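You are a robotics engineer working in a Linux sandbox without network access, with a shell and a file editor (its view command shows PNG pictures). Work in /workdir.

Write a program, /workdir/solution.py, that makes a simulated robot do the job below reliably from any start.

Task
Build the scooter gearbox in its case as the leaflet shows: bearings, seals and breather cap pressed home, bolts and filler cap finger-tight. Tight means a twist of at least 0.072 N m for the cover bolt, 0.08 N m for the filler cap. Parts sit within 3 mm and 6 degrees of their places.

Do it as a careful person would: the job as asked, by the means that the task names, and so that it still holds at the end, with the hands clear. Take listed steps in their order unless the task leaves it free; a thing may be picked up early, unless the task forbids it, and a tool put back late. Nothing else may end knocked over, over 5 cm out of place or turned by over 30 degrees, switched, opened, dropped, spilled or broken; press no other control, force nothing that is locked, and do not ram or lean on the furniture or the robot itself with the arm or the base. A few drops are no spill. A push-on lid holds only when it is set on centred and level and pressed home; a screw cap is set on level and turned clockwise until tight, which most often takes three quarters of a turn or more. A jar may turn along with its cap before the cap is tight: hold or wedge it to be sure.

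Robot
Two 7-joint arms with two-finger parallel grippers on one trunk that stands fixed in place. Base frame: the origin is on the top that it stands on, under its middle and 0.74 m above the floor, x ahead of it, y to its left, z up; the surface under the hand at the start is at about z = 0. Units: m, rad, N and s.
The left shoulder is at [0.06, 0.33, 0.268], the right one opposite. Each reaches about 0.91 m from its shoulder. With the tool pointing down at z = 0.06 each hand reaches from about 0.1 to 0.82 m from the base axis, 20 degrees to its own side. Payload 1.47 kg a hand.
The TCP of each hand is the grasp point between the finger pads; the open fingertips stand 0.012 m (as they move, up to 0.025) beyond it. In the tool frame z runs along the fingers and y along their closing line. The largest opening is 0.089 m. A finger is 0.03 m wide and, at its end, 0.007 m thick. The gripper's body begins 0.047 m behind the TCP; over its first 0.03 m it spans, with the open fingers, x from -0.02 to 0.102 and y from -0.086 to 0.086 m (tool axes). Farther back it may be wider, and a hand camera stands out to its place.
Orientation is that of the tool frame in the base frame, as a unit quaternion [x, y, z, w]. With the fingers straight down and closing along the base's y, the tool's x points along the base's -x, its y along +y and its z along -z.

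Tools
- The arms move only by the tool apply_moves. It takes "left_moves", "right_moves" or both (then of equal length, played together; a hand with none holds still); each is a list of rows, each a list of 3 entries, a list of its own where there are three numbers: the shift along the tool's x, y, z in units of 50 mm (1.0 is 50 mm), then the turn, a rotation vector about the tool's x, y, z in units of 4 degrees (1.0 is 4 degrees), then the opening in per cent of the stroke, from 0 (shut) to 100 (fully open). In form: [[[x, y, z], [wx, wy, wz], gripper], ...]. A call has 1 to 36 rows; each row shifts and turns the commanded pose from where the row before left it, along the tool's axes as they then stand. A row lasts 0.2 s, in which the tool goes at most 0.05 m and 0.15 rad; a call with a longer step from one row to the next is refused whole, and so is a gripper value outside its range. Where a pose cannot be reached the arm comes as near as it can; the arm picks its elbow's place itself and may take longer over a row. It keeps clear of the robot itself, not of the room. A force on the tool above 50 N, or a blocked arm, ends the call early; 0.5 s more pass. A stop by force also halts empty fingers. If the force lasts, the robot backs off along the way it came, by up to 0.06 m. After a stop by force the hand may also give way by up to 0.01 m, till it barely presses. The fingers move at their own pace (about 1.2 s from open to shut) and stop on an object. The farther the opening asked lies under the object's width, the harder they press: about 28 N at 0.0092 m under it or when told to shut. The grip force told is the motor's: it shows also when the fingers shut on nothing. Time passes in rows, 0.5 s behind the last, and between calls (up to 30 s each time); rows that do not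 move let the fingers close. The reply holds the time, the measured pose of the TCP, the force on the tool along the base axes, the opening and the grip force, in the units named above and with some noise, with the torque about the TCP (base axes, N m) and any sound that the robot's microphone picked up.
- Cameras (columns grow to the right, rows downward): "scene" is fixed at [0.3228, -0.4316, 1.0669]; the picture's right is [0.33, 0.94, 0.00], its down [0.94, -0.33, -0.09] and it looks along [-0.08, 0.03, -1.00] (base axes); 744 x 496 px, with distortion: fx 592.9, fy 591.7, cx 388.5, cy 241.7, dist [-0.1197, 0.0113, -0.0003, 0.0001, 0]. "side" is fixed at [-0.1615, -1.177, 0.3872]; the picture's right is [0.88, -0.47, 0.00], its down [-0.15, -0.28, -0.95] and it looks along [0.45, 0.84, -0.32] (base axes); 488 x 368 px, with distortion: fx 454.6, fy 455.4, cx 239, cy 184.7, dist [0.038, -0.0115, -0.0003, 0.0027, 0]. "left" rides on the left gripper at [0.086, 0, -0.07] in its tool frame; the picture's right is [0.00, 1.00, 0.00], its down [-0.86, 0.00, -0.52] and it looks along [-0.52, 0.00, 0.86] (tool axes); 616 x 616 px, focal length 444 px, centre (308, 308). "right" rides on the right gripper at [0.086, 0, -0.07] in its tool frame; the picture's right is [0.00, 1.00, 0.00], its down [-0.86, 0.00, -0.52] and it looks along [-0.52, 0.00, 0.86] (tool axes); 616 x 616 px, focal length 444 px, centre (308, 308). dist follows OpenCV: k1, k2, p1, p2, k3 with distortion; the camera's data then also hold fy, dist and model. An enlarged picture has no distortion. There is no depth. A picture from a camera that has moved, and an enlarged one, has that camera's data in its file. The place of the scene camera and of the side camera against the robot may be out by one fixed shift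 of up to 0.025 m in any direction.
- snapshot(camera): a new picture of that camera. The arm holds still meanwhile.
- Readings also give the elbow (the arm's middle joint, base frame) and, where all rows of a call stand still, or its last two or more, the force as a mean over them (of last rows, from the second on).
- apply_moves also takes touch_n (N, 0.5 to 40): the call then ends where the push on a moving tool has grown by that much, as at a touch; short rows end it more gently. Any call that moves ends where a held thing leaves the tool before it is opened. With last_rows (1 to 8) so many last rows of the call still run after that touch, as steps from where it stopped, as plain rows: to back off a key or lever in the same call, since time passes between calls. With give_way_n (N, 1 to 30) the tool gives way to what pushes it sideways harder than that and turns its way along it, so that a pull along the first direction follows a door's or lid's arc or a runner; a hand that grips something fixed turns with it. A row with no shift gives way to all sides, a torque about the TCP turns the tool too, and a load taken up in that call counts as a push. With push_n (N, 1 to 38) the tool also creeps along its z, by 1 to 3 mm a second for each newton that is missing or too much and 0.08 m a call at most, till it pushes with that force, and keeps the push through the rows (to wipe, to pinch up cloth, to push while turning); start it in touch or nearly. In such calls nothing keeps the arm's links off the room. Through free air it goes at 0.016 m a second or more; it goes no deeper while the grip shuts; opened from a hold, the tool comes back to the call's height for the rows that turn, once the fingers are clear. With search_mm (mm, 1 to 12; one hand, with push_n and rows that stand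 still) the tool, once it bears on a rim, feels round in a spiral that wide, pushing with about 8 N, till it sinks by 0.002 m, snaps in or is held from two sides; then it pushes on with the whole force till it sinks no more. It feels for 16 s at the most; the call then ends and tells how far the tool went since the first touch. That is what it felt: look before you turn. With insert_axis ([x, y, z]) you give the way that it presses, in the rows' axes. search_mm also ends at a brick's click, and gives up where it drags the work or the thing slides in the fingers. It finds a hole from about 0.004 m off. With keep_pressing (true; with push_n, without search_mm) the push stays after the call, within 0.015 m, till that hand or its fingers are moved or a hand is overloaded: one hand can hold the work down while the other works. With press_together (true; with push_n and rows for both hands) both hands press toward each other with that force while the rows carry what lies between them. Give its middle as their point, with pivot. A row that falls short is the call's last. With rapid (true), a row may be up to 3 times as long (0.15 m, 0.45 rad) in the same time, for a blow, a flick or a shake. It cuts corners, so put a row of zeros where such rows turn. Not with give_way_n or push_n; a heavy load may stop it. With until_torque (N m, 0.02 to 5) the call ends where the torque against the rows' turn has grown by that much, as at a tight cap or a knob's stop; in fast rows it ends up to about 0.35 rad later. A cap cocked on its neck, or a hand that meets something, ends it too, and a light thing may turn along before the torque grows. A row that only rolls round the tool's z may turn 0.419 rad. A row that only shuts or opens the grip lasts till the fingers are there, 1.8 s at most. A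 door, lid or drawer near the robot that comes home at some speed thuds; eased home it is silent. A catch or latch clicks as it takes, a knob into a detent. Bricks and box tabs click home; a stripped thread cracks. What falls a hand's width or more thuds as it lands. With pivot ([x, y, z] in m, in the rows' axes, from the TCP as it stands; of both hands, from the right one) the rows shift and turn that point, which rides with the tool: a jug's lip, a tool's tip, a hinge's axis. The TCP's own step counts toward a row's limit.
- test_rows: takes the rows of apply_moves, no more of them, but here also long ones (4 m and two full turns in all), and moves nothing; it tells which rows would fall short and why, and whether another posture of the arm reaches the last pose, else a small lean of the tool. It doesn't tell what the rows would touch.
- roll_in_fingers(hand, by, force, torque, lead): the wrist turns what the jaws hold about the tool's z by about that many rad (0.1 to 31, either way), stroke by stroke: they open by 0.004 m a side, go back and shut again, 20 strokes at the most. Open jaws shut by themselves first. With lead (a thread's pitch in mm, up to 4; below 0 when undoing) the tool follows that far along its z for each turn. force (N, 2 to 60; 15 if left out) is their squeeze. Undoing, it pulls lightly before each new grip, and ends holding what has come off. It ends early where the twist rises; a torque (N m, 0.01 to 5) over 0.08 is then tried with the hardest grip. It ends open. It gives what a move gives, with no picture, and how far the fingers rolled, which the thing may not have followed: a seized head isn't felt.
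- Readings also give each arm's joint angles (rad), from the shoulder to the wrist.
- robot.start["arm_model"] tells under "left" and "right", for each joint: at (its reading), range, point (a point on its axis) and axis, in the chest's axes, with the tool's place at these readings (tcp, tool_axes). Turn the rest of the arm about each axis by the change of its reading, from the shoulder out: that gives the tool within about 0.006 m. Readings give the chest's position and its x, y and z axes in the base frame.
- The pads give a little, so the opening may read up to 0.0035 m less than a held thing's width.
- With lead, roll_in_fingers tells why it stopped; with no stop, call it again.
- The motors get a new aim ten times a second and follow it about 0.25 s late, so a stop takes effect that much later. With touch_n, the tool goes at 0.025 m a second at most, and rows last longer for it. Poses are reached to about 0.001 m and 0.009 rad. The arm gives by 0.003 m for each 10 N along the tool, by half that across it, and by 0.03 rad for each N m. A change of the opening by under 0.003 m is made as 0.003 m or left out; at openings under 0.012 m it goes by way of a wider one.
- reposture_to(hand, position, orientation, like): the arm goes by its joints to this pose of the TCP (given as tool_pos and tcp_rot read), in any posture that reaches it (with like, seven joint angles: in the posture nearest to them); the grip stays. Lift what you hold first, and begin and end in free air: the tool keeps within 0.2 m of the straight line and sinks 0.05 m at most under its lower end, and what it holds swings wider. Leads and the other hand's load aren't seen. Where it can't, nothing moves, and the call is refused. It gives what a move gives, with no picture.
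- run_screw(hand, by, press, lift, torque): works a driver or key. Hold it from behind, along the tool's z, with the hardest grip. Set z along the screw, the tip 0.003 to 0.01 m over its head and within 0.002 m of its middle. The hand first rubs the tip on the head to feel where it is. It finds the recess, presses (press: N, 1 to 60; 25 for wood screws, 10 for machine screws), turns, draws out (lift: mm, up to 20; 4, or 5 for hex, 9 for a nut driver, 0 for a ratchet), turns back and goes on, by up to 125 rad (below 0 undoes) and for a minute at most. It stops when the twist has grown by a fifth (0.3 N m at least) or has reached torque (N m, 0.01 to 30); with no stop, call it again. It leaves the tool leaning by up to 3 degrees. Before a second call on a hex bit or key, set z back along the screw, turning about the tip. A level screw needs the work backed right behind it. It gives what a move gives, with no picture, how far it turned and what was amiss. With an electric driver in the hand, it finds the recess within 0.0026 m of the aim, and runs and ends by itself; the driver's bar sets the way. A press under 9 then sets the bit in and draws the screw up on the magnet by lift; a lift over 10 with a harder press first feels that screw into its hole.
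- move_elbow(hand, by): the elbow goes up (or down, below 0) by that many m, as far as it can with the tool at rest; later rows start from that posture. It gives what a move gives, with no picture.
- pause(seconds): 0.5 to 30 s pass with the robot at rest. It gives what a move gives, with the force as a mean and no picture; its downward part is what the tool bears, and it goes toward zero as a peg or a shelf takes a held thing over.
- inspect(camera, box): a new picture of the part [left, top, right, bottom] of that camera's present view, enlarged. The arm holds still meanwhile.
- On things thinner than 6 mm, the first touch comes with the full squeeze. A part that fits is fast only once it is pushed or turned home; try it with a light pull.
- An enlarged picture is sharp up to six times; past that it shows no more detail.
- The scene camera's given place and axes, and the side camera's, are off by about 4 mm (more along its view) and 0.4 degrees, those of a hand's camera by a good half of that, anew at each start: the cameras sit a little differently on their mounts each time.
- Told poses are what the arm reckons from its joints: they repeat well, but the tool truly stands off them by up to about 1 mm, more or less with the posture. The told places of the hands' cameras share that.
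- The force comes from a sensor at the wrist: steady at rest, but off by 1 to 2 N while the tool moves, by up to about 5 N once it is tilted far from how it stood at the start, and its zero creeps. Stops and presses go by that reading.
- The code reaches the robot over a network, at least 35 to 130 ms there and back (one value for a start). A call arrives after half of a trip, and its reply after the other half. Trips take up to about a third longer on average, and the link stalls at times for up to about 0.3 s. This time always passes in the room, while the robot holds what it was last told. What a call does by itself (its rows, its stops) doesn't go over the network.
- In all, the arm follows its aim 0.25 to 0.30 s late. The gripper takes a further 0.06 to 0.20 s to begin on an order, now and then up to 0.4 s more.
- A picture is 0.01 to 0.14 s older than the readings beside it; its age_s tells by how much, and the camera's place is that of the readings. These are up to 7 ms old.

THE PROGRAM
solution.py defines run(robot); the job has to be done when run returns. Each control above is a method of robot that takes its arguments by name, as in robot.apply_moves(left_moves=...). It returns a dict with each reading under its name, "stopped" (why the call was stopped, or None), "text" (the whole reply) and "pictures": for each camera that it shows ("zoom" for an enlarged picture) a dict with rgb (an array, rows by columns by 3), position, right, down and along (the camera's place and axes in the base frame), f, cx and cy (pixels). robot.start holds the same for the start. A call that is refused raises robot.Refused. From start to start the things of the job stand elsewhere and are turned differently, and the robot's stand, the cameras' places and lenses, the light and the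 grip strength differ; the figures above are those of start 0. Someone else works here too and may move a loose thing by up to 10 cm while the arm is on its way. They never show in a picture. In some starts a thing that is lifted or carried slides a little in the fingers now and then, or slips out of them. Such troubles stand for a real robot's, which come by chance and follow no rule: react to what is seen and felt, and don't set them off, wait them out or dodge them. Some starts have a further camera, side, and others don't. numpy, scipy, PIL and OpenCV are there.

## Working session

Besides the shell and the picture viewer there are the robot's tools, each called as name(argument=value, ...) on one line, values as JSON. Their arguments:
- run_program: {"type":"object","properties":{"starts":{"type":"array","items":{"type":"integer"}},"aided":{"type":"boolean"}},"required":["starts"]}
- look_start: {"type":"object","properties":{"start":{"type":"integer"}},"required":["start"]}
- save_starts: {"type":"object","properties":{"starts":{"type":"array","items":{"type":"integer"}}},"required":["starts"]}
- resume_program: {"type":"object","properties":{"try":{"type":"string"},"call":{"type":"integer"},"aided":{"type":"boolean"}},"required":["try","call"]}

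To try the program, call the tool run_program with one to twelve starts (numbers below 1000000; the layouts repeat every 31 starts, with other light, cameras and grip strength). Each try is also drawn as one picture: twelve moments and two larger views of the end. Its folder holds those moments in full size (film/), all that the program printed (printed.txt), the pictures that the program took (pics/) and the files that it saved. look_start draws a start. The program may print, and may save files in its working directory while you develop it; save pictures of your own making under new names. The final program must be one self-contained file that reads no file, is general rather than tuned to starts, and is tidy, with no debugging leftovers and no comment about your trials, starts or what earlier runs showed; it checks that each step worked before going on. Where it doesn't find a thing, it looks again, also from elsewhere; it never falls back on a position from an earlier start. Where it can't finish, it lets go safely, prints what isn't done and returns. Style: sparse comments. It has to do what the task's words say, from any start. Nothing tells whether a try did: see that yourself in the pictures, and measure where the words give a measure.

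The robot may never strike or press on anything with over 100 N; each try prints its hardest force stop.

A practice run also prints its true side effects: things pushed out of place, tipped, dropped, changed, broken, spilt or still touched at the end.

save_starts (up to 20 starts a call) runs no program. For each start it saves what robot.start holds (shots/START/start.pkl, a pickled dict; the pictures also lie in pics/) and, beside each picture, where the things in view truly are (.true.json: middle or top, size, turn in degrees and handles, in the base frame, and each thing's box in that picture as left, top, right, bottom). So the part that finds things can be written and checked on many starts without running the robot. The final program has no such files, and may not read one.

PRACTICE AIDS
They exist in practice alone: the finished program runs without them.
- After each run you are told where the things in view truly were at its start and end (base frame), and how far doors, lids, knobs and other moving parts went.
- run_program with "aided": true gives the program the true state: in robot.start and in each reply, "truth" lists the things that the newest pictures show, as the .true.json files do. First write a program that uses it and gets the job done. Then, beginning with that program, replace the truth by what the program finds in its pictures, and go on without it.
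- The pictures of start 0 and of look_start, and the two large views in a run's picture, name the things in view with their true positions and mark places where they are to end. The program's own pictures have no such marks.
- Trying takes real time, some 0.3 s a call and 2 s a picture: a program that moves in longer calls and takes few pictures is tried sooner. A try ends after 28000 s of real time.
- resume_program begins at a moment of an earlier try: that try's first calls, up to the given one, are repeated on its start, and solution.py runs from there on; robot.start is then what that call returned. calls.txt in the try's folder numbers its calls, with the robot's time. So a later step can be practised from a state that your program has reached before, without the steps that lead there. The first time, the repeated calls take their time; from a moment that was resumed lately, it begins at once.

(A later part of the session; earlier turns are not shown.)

```bash
cd /workdir && cat src/c_vision.py
```

```text
# Vision

LENS = np.array([86.0, 0.0, -70.0])
LENS_AXES = np.array([[0, -0.8546, -0.5193], [1, 0, 0], [0, -0.5193, 0.8546]])
FOCAL, PIXELS = 444.0, 616
TABLE_COLOUR = np.array([1.27, 1.0, 0.805])


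def sample(image, uv):
    uv = uv.astype(np.float32)
    return cv2.remap(image, uv[..., 0], uv[..., 1], cv2.INTER_LINEAR, borderMode=cv2.BORDER_REPLICATE)


def gradients(image, blur):
    """Slopes of each colour channel as parts of the local brightness."""
    image = image.astype(np.float32)
    light = 8 * (cv2.GaussianBlur(image.mean(2), (0, 0), 3)[..., None] + 25)
    cv2.GaussianBlur(image, (0, 0), blur, dst=image)
    return cv2.Sobel(image, cv2.CV_32F, 1, 0) / light, cv2.Sobel(image, cv2.CV_32F, 0, 1) / light


def edge_directions(image, blur):
    """The doubled angle of the edge at each pixel, as a vector that is shorter where the edge is faint."""
    gx, gy = gradients(image, blur)
    xx, yy, xy = (np.einsum("ijk,ijk->ij", a, b) for a, b in ((gx, gx), (gy, gy), (gx, gy)))
    return np.dstack([xx - yy, 2 * xy]) / (np.hypot(xx - yy, 2 * xy)[..., None] + (0.0175 / blur) ** 2)


def doubled(normals):
    x, y = normals.T
    return np.c_[x * x - y * y, 2 * x * y]


def likeness(colours, light, tint):
    """How well each colour suits a tint, from 0 to 1."""
    a, b, spread_a, spread_b, darkest, brightest = TINTS[tint]
    off = (np.log(colours[..., :2] / colours[..., 1:]) - (a, b)) / (spread_a, spread_b)
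    lit = colours.mean(-1) / light
    return (lit > darkest) * (lit < brightest) / (1 + (off ** 2).sum(-1) ** 3)


class View:
    """A picture of the hand camera. All views share the mount, which corrects its told place, and its colour gains."""

    def __init__(self, picture, tool, mount, gains):
        self.rgb = np.ascontiguousarray(picture["rgb"])
        axes = np.stack([picture[k] for k in ("right", "down", "along")], 1)
        self.told = pose(1000 * np.asarray(picture["position"]), turn_of(axes))
        self.f = picture["f"]
        self.centre = np.array([picture["cx"], picture["cy"]]) - 0.5
        self.tool, self.mount, self.gains = tool, mount, gains
        self.smooth = cv2.GaussianBlur(self.rgb, (0, 0), 0.7)

    @cached_property
    def slopes(self):
        return gradients(self.rgb, 1.0)

    @property
    def camera(self):
        return self.told @ self.mount

    def project(self, points):
        local = carry(inverse(self.camera), points)
        return self.centre + self.f * local[..., :2] / np.maximum(local[..., 2:], 1.0)

    def shows(self, uv, margin=3):
        return (uv > margin).all(-1) & (uv < np.array(self.rgb.shape[1::-1]) - 1 - margin).all(-1)

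    def grain(self, point):
        """Size of a pixel at a point."""
        return carry(inverse(self.camera), point)[2] / self.f

    def foot(self, height):
        """Where the middle of the picture meets a level plane."""
        camera = self.camera
        ray = camera[:3, :3] @ np.r_[(np.array(self.rgb.shape[1::-1]) / 2 - self.centre) / self.f, 1]
        return camera[:3, 3] + ray * (height - camera[2, 3]) / ray[2]

    def sighted(self, edges, place):
        """The edge points that can show in this picture: places, tangents and pixels."""
        if callable(edges):
            edges = edges(carry(inverse(place), self.camera[:3, 3]))
        points = carry(place, edges[:, :3])
        outward = edges[:, 3:5] @ place[:3, :2].T
        uv = self.project(points)
        sight = self.camera[:3, 3] - points
        facing = (outward * sight).sum(1) / np.linalg.norm(sight, axis=1)
        seen = self.shows(uv) & ((edges[:, 5] == 0) | (facing * edges[:, 5] > 0.08))
        tangents = np.c_[-edges[:, 4], edges[:, 3], ~edges[:, 3:5].any(1)] @ place[:3, :3].T
        return points[seen], tangents[seen], uv[seen]

    def across(self, points, tangents):
        """The normals of edges in the picture."""
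        along = self.project(points + 0.1 * tangents) - self.project(points)
        return along[:, ::-1] * (1, -1) / np.linalg.norm(along, axis=1, keepdims=True)

    def colours(self, probe, place):
        uv = self.sighted(probe, place)[2]
        return self.gains * (sample(self.smooth, uv[None])[0] + 2.0) if len(uv) else np.zeros((0, 3))

    def tinted(self, kind, place):
        """How well the colours at a place suit a kind of part, from 0 to 1."""
        around = self.colours(circle(kind.radius + 5, -kind.height / 2), place)
        light = np.median(around.mean(1)) if len(around) else self.smooth.mean()
        shares = []
        for tint, probe in kind.probes:
            colours = self.colours(probe, place)
            if len(colours) < 4:
                return 0.0
            shares.append(likeness(colours, light, tint).mean())
        return float(np.prod(np.clip(np.array(shares) / 0.7, 0, 1)))

    def match(self, edges, place, reach):
        """For each edge point in sight: its place, its normal in the picture, how far off the nearest edge is."""
        points, tangents, uv = self.sighted(edges, place)
        if not len(points):
            return points, uv, np.zeros(0), np.zeros(0)
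        normal = self.across(points, tangents)
        window = max(1.5, reach / self.grain(points.mean(0)))
        steps = np.arange(-np.ceil(window + 1), np.ceil(window + 1) + 0.1, 0.5)
        probes = uv[:, None] + steps[:, None] * normal[:, None]
        gx, gy = (sample(slope, probes) for slope in self.slopes)
        nx, ny = normal.T[:, :, None, None]
        across = np.linalg.norm(gx * nx + gy * ny, axis=2)
        askew = np.linalg.norm(gy * nx - gx * ny, axis=2)
        before, here, after = across[:, :-2], across[:, 1:-1], across[:, 2:]
        peak = (here > before) & (here >= after) & (here > 0.012) & (here > 2 * askew[:, 1:-1])
        merit = peak * np.sqrt(here) * np.exp(-(steps[1:-1] / window) ** 2)
        pick = np.arange(len(points)), merit.argmax(1)
        a, b, c = before[pick], here[pick], after[pick]
        offset = steps[1:-1][pick[1]] + 0.25 * (a - c) / np.minimum(a - 2 * b + c, -1e-9)
        found = merit[pick] > 0
        return points, normal, np.where(found, offset, 0), found * b / (b + 0.02)


class Plan:
    """A view redrawn on the xy plane of a frame, with the directions of its edges."""

    def __init__(self, view, frame, half, step):
        self.view, self.frame, self.step = view, frame, step
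        self.middle = int(half / step)
        corner = inverse(view.camera) @ self.frame_at((0, 0))
        lens = np.array([(view.f, 0, view.centre[0]), (0, view.f, view.centre[1]), (0, 0, 1)])
        warp = partial(cv2.warpPerspective, M=lens @ corner[:3, (0, 1, 3)] * (step, step, 1),
                       dsize=(2 * self.middle + 1,) * 2, flags=cv2.WARP_INVERSE_MAP | cv2.INTER_LINEAR)
        self.valid = warp(np.pad(np.ones(np.subtract(view.rgb.shape[:2], 8), np.uint8), 4))
        coarse = step / view.grain(frame[:3, 3])
        source = cv2.GaussianBlur(view.rgb, (0, 0), coarse / 2) if coarse > 1.3 else view.rgb
        self.rgb = warp(source, borderMode=cv2.BORDER_REPLICATE)
        self.directions = edge_directions(self.rgb, 0.7) * self.valid[..., None]

    def response(self, edges):
        """How well the edges fit, from 0 to 1, with their origin at each cell."""
        cells = edges[:, :2] / self.step
        half = int(abs(cells).max()) + 2
        kernel = np.zeros((2 * half + 1, 2 * half + 1, 2), np.float32)
        column, row = (np.round(cells).astype(int) + half).T
        np.add.at(kernel, (row, column), doubled(edges[:, 3:5]) / len(edges))
        return sum(cv2.filter2D(self.directions[..., i].copy(), -1, kernel[..., i].copy(), borderType=cv2.BORDER_CONSTANT)
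                   for i in (0, 1))

    def agreement(self, edges):
        """How well edges given in the plan's frame fit, from 0 to 1."""
        column, row = np.clip(np.round(edges[:, :2] / self.step).astype(int) + self.middle, 0, 2 * self.middle).T
        fits = self.directions[row, column] * doubled(edges[:, 3:5])
        return float(fits.sum() / max(self.valid[row, column].sum(), 0.6 * len(edges)))

    def peaks(self, score, least, apart, count):
        tops = (score > least) & (score == cv2.dilate(score, np.ones((2 * int(apart / self.step) + 1,) * 2)))
        cells = np.argwhere(tops)[np.argsort(-score[tops])[:count]]
        return [(float(score[tuple(cell)]), tuple(cell)) for cell in cells]

    def frame_at(self, cell):
        return self.frame @ level((cell[1] - self.middle) * self.step, (cell[0] - self.middle) * self.step, 0)


def white_balance(views):
    """Colour gains that give the table, which fills most of the views, its usual tint."""
    colours = np.vstack([view.smooth[::8, ::8].reshape(-1, 3) for view in views]) + 2.0
    return TABLE_COLOUR / np.median(colours / colours[:, 1:2], 0)


def best_turn(view, edges, place, period):
    """Turns a pose about its axis to where the edges fit best; gives how well they do, and the pose."""
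    count = int(period * np.linalg.norm(edges[:, :2], axis=1).max()) + 3
    places = [place @ level(0, 0, 0, period * i / count) for i in range(count)]
    return max(((float(np.mean([0, *view.match(edges, turned, 0.7)[3]])), turned) for turned in places),
               key=FIRST)


def search_round(view, kind, centre, half):
    """Likely poses of a round part whose top lies on the xy plane of the frame centre."""
    step = max(0.7 * view.grain(centre[:3, 3]), half / 350, kind.detail)
    heights = np.unique(kind.rims[:, 2])
    plans = [Plan(view, centre @ level(0, 0, z), half + kind.radius, step) for z in heights]
    scores = np.mean([plan.response(kind.rims[kind.rims[:, 2] == z]) for plan, z in zip(plans, heights)], 0)
    return [(score, plans[-1].frame_at(cell)) for score, cell in plans[-1].peaks(scores, 0.3, min(half / 10, 4), 80)]


def search_flange(view, kind, centre, half):
    """Likely poses of the case, gasket or cover, from pairs of holes."""
    plan = Plan(view, centre, half + kind.radius, 0.7)
    lugs = np.max([plan.response(circle(radius, 0)) for radius in (4.2, 6.1)], 0) + plan.response(circle(LUG, 0))
    found = [(cell[1] - plan.middle + 1j * (cell[0] - plan.middle)) * plan.step for _, cell in plan.peaks(lugs, 0.7, 8, 20)]
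    holes = [complex(*hole) for hole in BOLT_HOLES + DOWEL_HOLES]
    guesses = []
    for (p, q), (a, b) in product(combinations(found, 2), permutations(holes, 2)):
        if abs(abs(q - p) / abs(b - a) - 1) < 0.04:
            yaw = np.angle((q - p) / (b - a))
            origin = (p + q - (a + b) * np.exp(1j * yaw)) / 2
            guesses.append(centre @ level(origin.real, origin.imag, 0, yaw))
    guesses.sort(key=lambda guess: -plan.agreement(moved(kind.rims, inverse(centre) @ guess)))
    fitted = [fit([view], kind.edges, guess, (3, 3, 4, 0.01, 0.01, 0.03), (3, 1.5)) for guess in guesses[:2]]
    return [(share, place) for place, share in fitted]


def search(view, kind, centre=None, half=190):
    """The poses at which a part shows in a view, by shape and tint, with scores from 0 to 1, the best first."""
    centre = level(*view.foot(kind.top)) if centre is None else centre
    guesses = (search_flange if kind.period > np.pi else search_round)(view, kind, centre, half)
    if 30 * DEG < kind.period < np.pi:
        guesses = [best_turn(view, kind.edges, place, kind.period) for _, place in guesses if view.tinted(kind, place) > 0.4]
    scored = [(score * view.tinted(kind, place), place) for score, place in guesses]
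    return sorted((entry for entry in scored if entry[0] > 0.3), key=FIRST, reverse=True)


class SkinPlan(Plan):
    """A plan that also tells where the tints of a part's skin show."""

    def __init__(self, view, kind, frame, half):
        step = max(min(kind.size / 24, 1.1), 0.8 * view.grain(frame[:3, 3]), half / 70)
        super().__init__(view, frame, half + 1.3 * kind.size, step)
        colours = view.gains * (cv2.GaussianBlur(self.rgb, (0, 0), 0.6) + 2.0)
        light = 1.15 * ndimage.uniform_filter(colours.mean(2), int(3 * kind.size / self.step))
        self.skin = np.max([likeness(colours, light, tint) for tint in kind.skin], 0).astype(np.float32) * self.valid
        self.kind = kind

    def cast(self, points):
        """Where points show on the plan."""
        eye = carry(inverse(self.frame), self.view.camera[:3, 3])
        rays = carry(inverse(self.frame), points) - eye
        return eye - rays * eye[2] / rays[..., 2:]

    def outline(self, place):
        """The part's edges as they show on the plan, one for each cell."""
        points, tangents, _ = self.view.sighted(self.kind.edges, place)
        here, there = self.cast([points, points + 0.1 * tangents])
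        along = (there - here)[:, :2] / np.linalg.norm(there - here, axis=1, keepdims=True)
        once = np.unique(np.round(here[:, :2] / self.step) @ (1, 1j), return_index=True)[1]
        return np.c_[here, along[:, 1], -along[:, 0]][once]

    def standing_out(self, place):
        """For the part at each cell: how fully it would have its tints, and how much more so than its surroundings."""
        loops = [self.cast(carry(place, circle(*corner)[:, :3]))[:, :2] / self.step for corner in self.kind.profile]
        half = int(abs(np.vstack(loops)).max()) + 5
        free = np.ones((2 * half + 1,) * 2, np.uint8)
        for pair in zip(loops, loops[1:]):
            cv2.fillConvexPoly(free, cv2.convexHull(np.round(np.vstack(pair)).astype(np.int32) + half), 0)
        gap = cv2.distanceTransform(free, cv2.DIST_L2, 3)
        inside, outside = (cv2.filter2D(self.skin, -1, area / area.sum()) for area in (gap == 0, abs(gap - 2.5) < 1.2))
        return np.clip(inside / 0.6, 0, 1), np.clip(inside - outside, 0, 1)

    def faced(self, place):
        """How well the tints of the part's face suit, unless the face is seen edge-on."""
        sight = self.view.camera[:3, 3] - place[:3, 3]
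        shows = self.kind.probes and place[:3, 2] @ sight > 0.3 * np.linalg.norm(sight)
        return self.view.tinted(self.kind, place) if shows else 1 - 0.3 * bool(self.kind.probes)


def search_fallen(view, kind, centre, half):
    """Likely poses, with scores, of a part of any attitude whose middle lies about on the xy plane of a frame."""
    if not kind.profile:
        return search_flange(view, kind, centre, half)
    plan, found = SkinPlan(view, kind, centre, half), []
    spins = (0,) if callable(kind.edges) else np.arange(0, kind.period, 7.5 * DEG)
    for tilt in np.arange(0, kind.topple + 1, 15) * DEG:
        count = int(min(48, 4 * kind.height + 8) * np.sin(tilt) / len(spins) ** 0.5) + 1
        for bearing, spin in product(np.linspace(0, 2 * np.pi, count, endpoint=False), spins):
            attitude = level(0, 0, 0, bearing) @ pose(turn=(0, tilt, 0)) @ level(0, 0, kind.height / 2, spin)
            edges = plan.outline(centre @ attitude)
            if len(edges) > 20:
                filled, contrast = plan.standing_out(centre @ attitude)
                scores = (plan.response(edges) + 0.5 * contrast - 0.25) * filled * len(edges) ** 0.5
                found += [(score, plan.frame_at(cell) @ attitude) for score, cell in plan.peaks(scores, 1, kind.size / 2, 3)]
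    return [(score * plan.faced(place), place) for score, place in found]


def leading(scored, count, alike):
    """The best of some scored poses, without those that are like a better one."""
    places = []
    for score, place in sorted(scored, key=FIRST, reverse=True):
        if score > 0 and len(places) < count and not any(alike(place, other) for other in places):
            places.append(place)
    return places


def settle(views, kind, guesses):
    """Fits poses of any attitude to the views; gives them with how well they suit the worst view, the best first."""
    def suits(view, place):
        place = fit([view], kind.edges, place, (0.5, 0.5, 0.5, 0.003, 0.003, 0.003), (1, 0.35))[0] if views[1:] else place
        share = np.mean([0, *view.match(kind.edges, place, 0.3)[3]])
        if not kind.profile or not share:
            return share * view.tinted(kind, place) ** 0.5
        plan = SkinPlan(view, kind, level(*kind.middle(place)), 0)
        filled, contrast = (values[plan.middle, plan.middle] for values in plan.standing_out(place))
        return (share + 0.3 * contrast) * (filled * plan.faced(place)) ** 0.5

    reaches = np.geomspace(max(2.5, kind.size / 18), 0.7 if views[1:] else 0.35, 4)
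    places = [fit(views, kind.edges, guess, (6, 6, 6, 0.15, 0.15, 0.03), reaches)[0] for guess in guesses]
    return sorted(((min(suits(view, place) for view in views), place) for place in places), key=FIRST, reverse=True)


def along_sight(first, second, kind, place):
    """Moves a pose along the first view's line of sight to where it suits the second view best."""
    sight = kind.middle(place) - first.camera[:3, 3]
    return max((pose(sight * share) @ place for share in np.linspace(-0.07, 0.07, 21)),
               key=lambda slid: np.mean([0, *second.match(kind.edges, slid, 0.8)[3]]))


def measure(view, kind, centre, half, spread):
    """The pose of a part that is expected near centre, by shape alone, and the share of its edges that show."""
    guesses = [place for _, place in (search_flange if kind.period > np.pi else search_round)(view, kind, centre, half)[:4]]
    if 0 < kind.period < np.pi:
        guesses = [best_turn(view, kind.edges, place, kind.period)[1] for place in guesses]
    return max((fit([view], kind.edges, guess, spread) for guess in guesses + [centre]), key=SECOND)


def search_about(view, kind, place, pivot, spread):
    """Likely poses of a part that has shifted along and turned about the axes of a pivot by up to about spread."""
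    points, tangents, _ = view.sighted(kind.edges, place)
    few = slice(None, None, len(points) // 250 + 1)
    expected = doubled(view.across(points[few], tangents[few]))
    arms = carry(inverse(pivot), points[few])
    random = np.random.default_rng(0)
    best = np.zeros((12, 6))
    for scale, blur in ((1, 1), (0.4, 0.8), (0.2, 0.55), (0.08, 0.35)):
        field = edge_directions(view.rgb, max(0.8, blur * max(0.35, kind.radius / 70) / view.grain(place[:3, 3])))
        changes = best[:, None] + scale * np.asarray(spread) * random.normal(size=(len(best), 400, 6))
        changes[:, 0] = best
        scores = []
        for family in changes:
            shifted = arms @ Rotation.from_rotvec(family[:, 3:]).as_matrix().mT + family[:, None, :3]
            uv = view.project(carry(pivot, shifted))
            fits = (sample(field, uv) * expected).sum(2) * view.shows(uv)
            scores.append(fits.mean(1) - 0.003 * ((family / spread) ** 2).sum(1))
        best = changes[np.arange(len(best)), np.argmax(scores, 1)]
    order = np.argsort(-np.max(scores, 1))
    return [pivot @ pose(change[:3], change[3:]) @ inverse(pivot) @ place for change in best[order[:5]]]


def fit(views, edges, start, spread, reaches=(1.0, 0.5, 0.25), mount_spread=None):
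    """Moves a thing's edges onto those in the views; gives its pose and the share of edges that were found.

    spread tells how far the pose may be from start: along, then about, the thing's own axes.
    With mount_spread the camera's mount is fitted as well; its turns are about the tool's axes.
    """
    spreads = np.r_[spread, mount_spread if mount_spread is not None else []]
    mount = views[0].mount
    first_mount = mount.copy()
    change = np.zeros(len(spreads))
    place = start
    for reach in np.repeat(reaches, 3):
        rows, targets, hits = [np.diag(1 / spreads)], [-change / spreads], []
        for view in views:
            points, normal, offset, weight = view.match(edges, place, reach)
            camera = view.camera
            local = carry(inverse(camera), points)
            grain = local[:, 2] / view.f
            pull = np.c_[normal, -(normal * local[:, :2]).sum(1) / local[:, 2]]
            world = pull @ camera[:3, :3].T
            slope = np.c_[world @ start[:3, :3], np.cross(points - place[:3, 3], world) @ start[:3, :3]]
            if mount_spread is not None:
                slope = np.c_[slope, -pull, -np.cross(local, pull) @ LENS_AXES.T]
            miss = offset * grain
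            noise = np.maximum(0.06, 0.5 * grain)
            trust = np.sqrt(weight / (1 + (miss / np.maximum(0.5 * reach, 0.6 * grain)) ** 2) ** 2) / noise
            rows.append(slope * trust[:, None])
            targets.append(miss * trust)
            hits.append((weight > 0) & (abs(miss) < np.maximum(0.15, 0.9 * grain)))
        change += np.linalg.lstsq(np.vstack(rows), np.concatenate(targets), rcond=None)[0]
        place = start @ pose(change[:3], change[3:6])
        if mount_spread is not None:
            mount[:] = first_mount @ pose(change[6:9], change[9:] @ LENS_AXES)
    hits = np.concatenate(hits)
    return place, float(hits.sum() / max(len(hits), 20))
```

```bash
cd /workdir && cat src/z_dev.py dev/drops3.py dev/full.py dev/build.py dev/final.py dev/sub.py; ls dev
```

```text
import sys, time, json, pickle, base64, zlib
np.set_printoptions(precision=2, suppress=True, linewidth=200)
LOG = open('log.txt', 'w')
def fmt(a):
    if isinstance(a, (float, np.floating)): return f'{a:.2f}'
    return str(a)
ERR = open('err.txt', 'w')
def dbg(*a):
    if a and isinstance(a[0], str) and a[0] == 'err': ERR.write(f'{SPY[0].n} ' + ' '.join(f'{x:.2f}' for x in np.r_[a[1], a[2]]) + '\n'); ERR.flush(); return
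    LOG.write('   ' + ' '.join(fmt(x) for x in a) + '\n'); LOG.flush()
JOINTS = []
TRUTH = open('truth.jsonl', 'w')
class Spy:
    def __init__(self, robot, n):
        self._r, self.n = robot, n
        self.start, self.Refused = robot.start, robot.Refused
    def __getattr__(self, name):
        def call(**k):
            try: r = getattr(self._r, name)(**k)
            except self.Refused as e:
                LOG.write(f'{self.n} {name} REFUSED {e}\n'); raise
            self.n += 1
            if name in ('inspect', 'snapshot') and r.get('truth'):
                TRUTH.write(json.dumps(dict(n=self.n, t=[(t['name'], t['centre'], t['yaw'], t['tilt'], t['foot_top_z']) for t in r['truth']])) + '\n'); TRUTH.flush()
            s = f'{self.n} {name[:6]}'
            for key, v in k.items():
                if key.endswith('_moves'):
                    s += f' {key[0]}{len(v)} d={np.round(50*np.sum([x[0] for x in v],0),1)} w={np.round(4*np.sum([x[1] for x in v],0),1)} g={v[-1][2]*.888:.1f}'
                elif key not in ('position', 'orientation', 'like', 'hand', 'camera'): s += f' {key}={v}'
            if 'right_tool_pos' in r and name not in ('inspect', 'snapshot'):
                R = Rotation.from_quat(r['right_tcp_rot']).as_matrix()
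                s += f" -> t={r['t']:.0f} p={np.round(1000*np.array(r['right_tool_pos']),1)} yaw={yaw_of(R)/DEG:.1f} tilt={np.round(R[:2,2]/DEG,1)} F={np.round(r['right_force'],1)} T={np.round(r['right_torque'],2)} o={1000*r['right_opening']:.1f}/{r['right_grip_force']:.0f}"
                if JOINTS: s += f" q={np.round(r['right_joint angles'],2)}"
            if r.get('stopped'): s += " STOP " + r['stopped'].replace('the force on the tool changed by as much as was asked', 'touch').split('; the commanded pose now')[0]
            extra = [l for l in r['text'].split('\n') if l.strip() and not l.startswith(('t:', 'left_', 'right_', 'chest', 'truth', 'stopped')) and 'joints allow' not in l]
            if name not in ('inspect', 'snapshot') and extra: s += ' || ' + ' '.join(extra)[:400]
            LOG.write(s + '\n'); LOG.flush()
            return r
        return call
KINDS = {k.name: k for k in KIT}
def freeze(f):
    b = f.bench
    d = dict(gains=f.hand.gains, holds=f.hand.holds, lens=f.hand.lens, aim=f.hand.aim, mount=f.hand.mount, asked=f.hand.asked, held=f.held, kind=f.kind and f.kind.name,
             loose=[(k.name, p) for k, p in b.loose], wanted={k.name: n for k, n in b.wanted.items()},
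             bench={k: v for k, v in vars(b).items() if k not in ('hand', 'loose', 'wanted', 'tried')},
             own={k: v for k, v in vars(f).items() if k not in ('hand', 'bench', 'kind', 'held', 'other')})
    d['bench']['layer'] = (b.layer[0].name, b.layer[1]); d['left_at'] = f.hand.left_at
    d['bench']['fitted'] = [(k.name, p) for k, p in b.fitted]; d['bench']['last_seen'] = {k.name: p for k, p in b.last_seen.items()}
    return base64.b64encode(zlib.compress(pickle.dumps(d, 2))).decode()
def thaw(f, text):
    d = pickle.loads(zlib.decompress(base64.b64decode(text))); b = f.bench
    f.hand.lens = d.get('lens', pose((85.3, -0.39, -69.68), np.array([.05, .145, .087]) * DEG) @ pose(turn=Rotation.from_matrix(LENS_AXES).as_rotvec()))
    f.hand.gains[:] = d.get('gains', 1); f.hand.holds = d.get('holds', 0.0); f.hand.aim = d['aim']; f.hand.mount[:] = d['mount']; f.hand.asked = d['asked']; f.held = d['held']; f.kind = KINDS.get(d['kind'])
    b.loose = [(KINDS[k], p) for k, p in d['loose']]; b.wanted = {KINDS[k]: n for k, n in d['wanted'].items()}
    vars(b).update(d['bench']); vars(f).update(d['own'])
    b.layer = (KINDS.get(b.layer[0], b.layer[0]), b.layer[1]); f.hand.left_at = d.get('left_at')
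    b.fitted = [(KINDS[k], p) for k, p in b.fitted]; b.last_seen = {KINDS[k]: p for k, p in b.last_seen.items()}
    if not b.fitted:
        b.forget(b.places(CASE)[0]); b.wanted[CASE] = 0; b.fitted = [(CASE, b.case)]
        left = dict(b.wanted)
        for seat in SEATS:
            if left[seat.kind] < KIT[seat.kind]: left[seat.kind] += 1; b.fitted.append((seat.kind, b.case @ level(*seat.spot, seat.height - CASE.top)))
        if b.places(INPUT_SHAFT) and b.places(OUTPUT_SHAFT): b.note_stands()
def mark(f, name):
    f.hand.stay(1)
    with open('state.jsonl', 'a') as o: o.write(json.dumps(dict(name=name, call=f.hand.robot.n, state=freeze(f))) + '\n')
    LOG.write(f'===== {name} at call {f.hand.robot.n}\n'); LOG.flush()
def begin(robot):
    f = Fitter(Spy(robot, RESUME['call'] if RESUME else 0))
    if RESUME: thaw(f, RESUME['state'])
    SPY.append(f.hand.robot)
    return f
def save(view, name, items=(), scale=1):
    im = np.ascontiguousarray(view.rgb[..., ::-1])
    im = cv2.resize(im, None, fx=scale, fy=scale, interpolation=cv2.INTER_CUBIC)
    for edges, place in items:
        for u in view.sighted(edges, place)[2]:
            cv2.circle(im, tuple(np.round(((u + .5) * scale - .5) * 16).astype(int)), 12, (0, 255, 0), -1, cv2.LINE_AA, 4)
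    cv2.imwrite(name + '.jpg', im)
_fit = fit
SPY = []
BEST = {}
def fit(views, edges, start, *a, **k):
    r = _fit(views, edges, start, *a, **k)
    if len(views) <= 2 and not (len(a) > 1 and tuple(a[1]) == (3, 1.5)) and SPY and r[1] > BEST.get(SPY[0].n, -1):
        BEST[SPY[0].n] = r[1]
        save(views[0], f'fit_{SPY[0].n:04d}', [(edges, r[0])])
        with open('fits.jsonl', 'a') as o: o.write(json.dumps(dict(n=SPY[0].n, kind=[k.name for k in KIT if k.edges is edges], by=sys._getframe(1).f_code.co_name, start=start.tolist(), found=r[0].tolist(), share=r[1], told=views[0].told.tolist(), tool=views[0].tool.tolist(), mount=views[0].mount.tolist(), others=[v.told.tolist() for v in views[1:]])) + '\n')
    return r

def tr(f, *names):
    for t in f.hand.robot.snapshot(camera='right').get('truth', []):
        if any(n in t['name'] for n in names): dbg('T', t['name'], t['centre'], t['yaw'], t['tilt'], t['foot_top_z'])

START0 = {'arm_model': {'left': {'at': [0.71681, -0.08762, 0.23143, 1.73817, 0.02007, 1.48842, -2.19545], 'range': [[-3.05433, 3.05433], [-2.02458, 2.05949], [-3.05433, 3.05433], [-0.05236, 3.15905], [-3.05433, 3.05433], [-1.65806, 3.10669], [-3.05433, 3.05433]], 'point': [[0.06, 0.33, 0.0], [0.06, 0.33, 0.0], [0.0407, 0.3468, 0.2919], [0.0711, 0.3043, 0.2964], [0.2733, 0.0214, 0.3455], [0.2733, 0.0214, 0.3455], [0.3178, -0.0402, 0.2486]], 'axis': [[0.0, 0.0, -1.0], [0.657, 0.7539, 0.0], [0.066, -0.0575, -0.9962], [0.8118, 0.5836, 0.0201], [-0.5831, 0.8083, 0.0819], [0.811, 0.5851, 0.0], [-0.0003, 0.0003, 1.0]], 'slides': [False, False, False, False, False, False, False], 'tcp': [0.3178, -0.0403, 0.0988], 'tool_axes': [[-1.0, -0.0003, -0.0003], [-0.0003, 1.0, -0.0003], [0.0003, -0.0003, -1.0]]}, 'right': {'at': [-1.5139, -0.2618, -0.03246, 1.97885, -0.0082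, 1.42593, 1.59994], 'range': [[-3.05433, 3.05433], [-2.02458, 2.05949], [-3.05433, 3.05433], [-0.05236, 3.15905], [-3.05433, 3.05433], [-1.65806, 3.10669], [-3.05433, 3.05433]], 'point': [[0.06, -0.33, 0.0], [0.06, -0.33, 0.0], [0.0557, -0.2543, 0.283], [0.0569, -0.305, 0.2966], [0.0656, -0.655, 0.3234], [0.0656, -0.655, 0.3234], [0.0676, -0.7308, 0.2263]], 'axis': [[0.0, 0.0, 1.0], [0.9984, 0.0569, 0.0], [-0.0147, 0.2584, 0.9659], [0.9996, 0.0256, 0.0084], [0.0265, -0.989, -0.1458], [0.9996, 0.0267, 0.0003], [0.0003, 0.0015, -1.0]], 'slides': [False, False, False, False, False, False, False], 'tcp': [0.0677, -0.7306, 0.0765], 'tool_axes': [[-1.0, 0.0024, -0.0003], [0.0024, 1.0, 0.0015], [0.0003, 0.0015, -1.0]]}}, 'chest position': [-0.0, -0.0001, 0.2678]}
def dev_arm(side): return Arm(START0, side)

FUSE = [None]
_follow = Hand.follow
def follow(self, path, **options):
    """Forced drops for practice: the fingers open after so many rows of a carry."""
    if FUSE[0] is None or not self.holds: return _follow(self, path, **options)
    if len(path) + 2 < FUSE[0] and sys._getframe(2).f_code.co_name != 'line_up':
        FUSE[0] -= len(path) + 2
        return _follow(self, path, **options)
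    cut = int(np.clip(FUSE[0] - 1, 0, len(path) - 1)); FUSE[0] = None
    path = list(path[:cut + 3]) + [path[min(cut + 2, len(path) - 1)]] * 2
    poses = [self.aim] + path
    rows = [[list(np.round(s[:3, 3] / 50, 6)), list(np.round(turn_of(s) / (4 * DEG), 6)), 0.0 if i < cut else min(100.0, (self.holds + 12) / .888)]
            for i, s in enumerate(inverse(a) @ b for a, b in zip(poses, poses[1:]))]
    holds, self.holds = self.holds, 0.0
    self.use('apply_moves', right_moves=rows[:36]); self.aim = self.pose
    self.use('apply_moves', right_moves=[[[0, 0, 0], [0, 0, 0], min(100.0, (holds + 12) / .888)]] * 3)
    self.asked = self.opening
    dbg('DROPPED', poses[min(cut + 2, len(poses) - 1)][:3, 3])
    self.holds = 999; self.stay(1)
Hand.follow = follow
def dice(robot):
    return np.random.default_rng(zlib.crc32(robot.start['pictures']['scene']['rgb'].tobytes()))
def _screw(self, seat, home, above): self.let_go(6)
_confirm = Fitter.confirm
Fitter.screw = _screw
Fitter.confirm = lambda self, seat, home: None if seat.lead else _confirm(self, seat, home)
_use = Hand.use
LIMIT = [1e9]
def use(self, control, **k):
    if self.robot.n > LIMIT[0] and not self.holds:
        LIMIT[0] = 1e9; raise GiveUp('too many calls')
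    return _use(self, control, **k)
Hand.use = use
def run(robot):
    f = begin(robot); hand = f.hand
    rng = np.random.default_rng(SEED) if RESUME else dice(robot)
    if not RESUME:
        left = Hand(hand.robot, 'left')
        left.rise_to(390); left.line(upright(320,170,400,-20*DEG))
        f.prepare()
        mark(f, 's0')
    first = int(RESUME['name'][1:]) if RESUME else 0
    skip = set(globals().get('SKIP', ())); out = []
    global print
    say, print = __import__('builtins').print, lambda *a: None
    for n, seat in list(enumerate(SEATS))[first:globals().get('LAST', 99)]:
        if n in skip: continue
        FUSE[0] = int(rng.integers(5, 26)) if rng.random() < CHANCE.get(n, CHANCE[None]) else None
        dbg('#####', n, seat.kind.name, FUSE[0]); drop = FUSE[0] is not None
        LIMIT[0] = hand.robot.n + 420
        try:
            f.install(seat)
            if drop: out.append(f'{n}')
        except (GiveUp, Trouble) as e:
            dbg('GAVE UP', e); out.append(f'{n}!'); FUSE[0] = None; LIMIT[0] = 1e9; f.back_off()
            f.bench.wanted[seat.kind] -= 1
            if n < 3: skip |= {(4, 5, 3)[n], 6, 7}
            if n in (3, 5): skip |= {6, 7}
            if n == 11: break
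        mark(f, f's{n + 1}')
    hand.rise_to(240)
    say(' '.join(out))
def run(robot):
    f = begin(robot); hand = f.hand
    if not RESUME:
        left = Hand(hand.robot, 'left')
        left.rise_to(390); left.line(upright(320,170,400,-20*DEG))
        f.prepare()
        mark(f, 's0')
    first = BEGIN if 'BEGIN' in globals() else int(RESUME['name'][1:]) if RESUME else 0
    try:
        for n, seat in list(enumerate(SEATS))[first:globals().get('LAST', 99)]:
            dbg('#####', n, seat.kind.name)
            f.install(seat)
            mark(f, f's{n + 1}')
        hand.rise_to(240)
        print('done')
    except (GiveUp, Trouble) as e:
        print('gave up at', n, e); dbg('GAVE UP', e)
    import resource; dbg('RSS', resource.getrusage(resource.RUSAGE_SELF).ru_maxrss // 1024)
"""build.py main.py [try mark]"""
import sys,json,glob
src=''.join(open(f).read() for f in sorted(glob.glob('/workdir/src/[a-y]_*.py')))
res=None
if len(sys.argv)>2:
    d=glob.glob(f'/workdir/runs/{sys.argv[2]}*')[0]
    res=[r for r in map(json.loads,open(d+'/state.jsonl')) if r['name']==sys.argv[3]][-1]
    print(d.split('/')[-1],'call',res['call'])
open('/workdir/solution.py','w').write(src+f'RESUME = {res!r}\n'+open('/workdir/src/z_dev.py').read()+open(sys.argv[1]).read())
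import py_compile; py_compile.compile('/workdir/solution.py',cfile='/tmp/x.pyc',doraise=True)
"""Builds the tidy solution.py."""
import glob, re, py_compile
src = ''.join(open(f).read() for f in sorted(glob.glob('/workdir/src/[a-y]_*.py')))
src = ''.join(l for l in src.splitlines(True) if not l.strip().startswith('dbg('))
src = src.replace(" if 'arm_model' in robot.start else dev_arm(side)", "")
assert 'dbg' not in src and 'dev_' not in src
open('/workdir/solution.py', 'w').write(src)
py_compile.compile('/workdir/solution.py', cfile='/tmp/x.pyc', doraise=True)
print(len(src.splitlines()), 'lines;', sum(len(l) > 120 for l in src.splitlines()), 'long')
def sub(path, old, new):
    s=open(path).read(); assert s.count(old)==1,(path,old,s.count(old)); open(path,'w').write(s.replace(old,new))
def cut(path, start, end, new):
    s=open(path).read(); a=s.index(start); b=s.index(end,a) if end else len(s); open(path,'w').write(s[:a]+new+s[b:])
A,P,V,H,B,J=('/workdir/src/'+n+'.py' for n in ('a_head','b_parts','c_vision','d_hand','e_bench','f_job'))
base0.py
build.py
case_fit.pkl
dropdata.py
drops.py
drops2.py
drops3.py
fake.py
final.py
full.py
g1.py
g2.py
g3.py
g4.py
geo.py
h1.py
hunts.py
lost.py
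m1.py
m10.py
m2.py
m3.py
m4.py
m5.py
m6.py
m7.py
m8.py
m9.py
mont.py
off.py
rect.py
seat.sh
show.sh
sub.py
sum.py
survey_data.py
t1.py
t10.py
t11.py
t12.py
t13.py
t14.py
t15.py
t16.py
t17.py
t18.py
t19.py
t2.py
t20.py
t21.py
t22.py
t3.py
t4.py
t5.py
t6.py
t7.py
t8.py
t9.py
tru.py
x_body.py
x_flip.py
x_probe.py
x_reach.py
```

```bash
cd /workdir && ls runs | wc -l && ls runs | tail -50 | tr '\n' ' ' && for d in runs/*; do [ -f $d/log.txt ] || continue; awk -v d=$d '/#####/{s=$2; n++} /DROPPED/{dr=1} /TROUBLE the part slipped/{ if(!dr) out=out" "s; dr=0} END{ if(out!="" || n>=18) print d, "seats", n, "slips:", out}' $d/log.txt; done; cat dev/sum.py; df -h /workdir | tail -1
```

```text
116
034_start504 034_start505 034_start506 034_start507 034_start508 034_start509 035_start510 035_start511 035_start512 035_start513 035_start514 035_start515 035_start516 035_start517 036_start0 037_start0 038_start501 038_start515 038_start526 038_start544 039_start526 040_start526 041_start501 042_start501 043_start501 044_start501 045_start501 046_start501 047_start600 047_start601 047_start602 047_start603 047_start604 047_start605 047_start606 047_start607 047_start608 047_start609 047_start610 047_start619 048_start607 049_start619 050_start650 050_start666 050_start700 050_start715 051_start650 051_start666 051_start700 051_start715 runs/031_start313 seats 20 slips: 
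runs/031_start314 seats 20 slips:  6
runs/031_start337 seats 20 slips: 
runs/032_start404 seats 6 slips:  5
runs/032_start405 seats 20 slips: 
runs/032_start408 seats 20 slips: 
runs/032_start409 seats 1 slips:  0
runs/032_start412 seats 20 slips: 
runs/032_start413 seats 6 slips:  1 5
runs/032_start415 seats 17 slips:  16
runs/032_start417 seats 20 slips: 
runs/032_start423 seats 20 slips: 
runs/032_start424 seats 20 slips: 
runs/032_start429 seats 20 slips: 
runs/032_start433 seats 1 slips:  0
runs/034_start500 seats 20 slips: 
runs/034_start502 seats 20 slips: 
runs/034_start503 seats 20 slips:  5
runs/034_start504 seats 20 slips: 
runs/034_start505 seats 20 slips: 
runs/034_start506 seats 20 slips: 
runs/034_start507 seats 20 slips: 
runs/034_start508 seats 20 slips: 
runs/034_start509 seats 20 slips: 
runs/038_start501 seats 20 slips: 
runs/038_start526 seats 1 slips:  0
runs/038_start544 seats 7 slips:  6
runs/039_start526 seats 1 slips:  0
runs/047_start600 seats 20 slips: 
runs/047_start601 seats 20 slips: 
runs/047_start602 seats 20 slips:  2
runs/047_start603 seats 20 slips: 
runs/047_start605 seats 20 slips:  19
runs/047_start606 seats 20 slips: 
runs/047_start608 seats 10 slips:  9
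runs/047_start609 seats 20 slips:  0 11
runs/047_start610 seats 20 slips:  4
runs/051_start666 seats 18 slips:  1 15
runs/051_start715 seats 18 slips:  2
"""sum.py runprefix: one line for each seat with trouble"""
import sys,glob,re,json
NAMES={'small bearing':'small ball','medium bearing':'medium ball','large bearing':'large ball','gasket':'gasket','cover':'gearbox cover','dowel':'dowel','bolt':'bolt','output seal':'output','input seal':'input','breather cap':'breather','filler cap':'filler'}
SHORT=[('slipped','slip'),('no longer','gone'),('set right','right'),('missed','miss'),('met something beside','beside'),('cannot reach','reach'),('does not sit','nosit'),('does not go','noenter'),('badly','badhold'),('askew','askew'),('no proper','nohold'),('turned over','turned'),('proud','proud'),('above its seat','above'),('on its way','way')]
for d in sorted(glob.glob(f'/workdir/runs/{sys.argv[1]}*')):
    seats=[]; n=0
    for l in open(d+'/log.txt'):
        m=re.match(r'(\d+) ',l)
        if m: n=int(m[1])
        if '#####' in l: seats.append(dict(t=l.strip()[6:],a=n,ev=[],b=n,snap=0))
        if not seats: continue
        s=seats[-1]; s['b']=n
        if 'heard' in l and 'snap' in l: s['snap']=1
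        if l.startswith('   TROUBLE'): s['ev'].append(next((b for a,b in SHORT if a in l),l.strip()[8:40]))
        if l.startswith('   GAVE'): s['ev'].append('GAVEUP:'+l.strip()[8:][-22:])
        if l.startswith('   found') and s['ev']:
            v=[float(x) for x in re.findall(r'-?\d+\.?\d*',l)]; s['ev'].append('(%d,%d,%d|%d)'%tuple(round(x) for x in v))
    for s in seats:
        k=int(s['t'].split()[0]); nosnap=k in (0,1,2,16,17,18) and not s['snap']
        if s['ev'] or nosnap: print(d.split('start')[1],s['t'],f"{s['a']}+{s['b']-s['a']}",' '.join(s['ev'])[:int(sys.argv[2]) if len(sys.argv)>2 else 230],'NOSNAP'*nosnap, 'FAIL'*any('GAVE' in e for e in s['ev']))
/dev/vda        252G  4.3G   77G   6% /
```

```bash
cd /workdir && python - <<'E'
import glob,re,numpy as np,collections
D=collections.defaultdict(list)
for d in sorted(glob.glob('runs/047*')+glob.glob('runs/05*')):
    name=None
    for l in open(d+'/log.txt'):
        if '#####' in l: name=' '.join(w for w in l.split()[2:] if w.isalpha() and w!='None'); first=True
        if l.strip().startswith('ref') and first:
            first=False
            v=[float(x) for x in re.findall(r'-?\d+\.?\d*(?:e-?\d+)?',l)]
            if len(v)==13: D[name].append(np.array(v[6:9])-np.array(v[3:6]))
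np.set_printoptions(precision=2,suppress=True)
for k,v in D.items(): print(k,len(v),np.mean(v,0),np.std(v,0))
E
```

```text
small bearing 20 [ 0.11 -0.   -0.12] [0.15 0.   0.15]
medium bearing 16 [ 0.17 -0.   -0.17] [0.15 0.01 0.15]
large bearing 16 [ 0.1  -0.   -0.11] [0.14 0.   0.15]
output shaft 16 [ 0.55  0.   -0.46] [0.23 0.01 0.21]
input shaft 15 [ 0.49  0.   -0.41] [0.24 0.01 0.2 ]
countershaft 14 [ 0.24 -0.   -0.28] [0.18 0.01 0.19]
final gear 12 [ 0.01  0.   -0.  ] [0.12 0.   0.14]
thrust washer 12 [-0.08  0.    0.08] [0.17 0.   0.18]
dowel 30 [ 0.18 -0.   -0.17] [0.2  0.01 0.19]
gasket 13 [ 0.15  0.02 -0.39] [0.08 0.01 0.22]
cover 11 [ 0.14  0.02 -0.35] [0.08 0.04 0.16]
bolt 41 [ 0.1  -0.   -0.11] [0.35 0.03 0.41]
output seal 10 [ 0.23  0.01 -0.25] [0.2  0.01 0.22]
input seal 10 [ 0.56  0.   -0.61] [0.2  0.01 0.21]
breather cap 10 [ 0.28  0.   -0.3 ] [0.16 0.   0.17]
filler cap 10 [ 0.12 -0.   -0.12] [0.21 0.   0.22]
```

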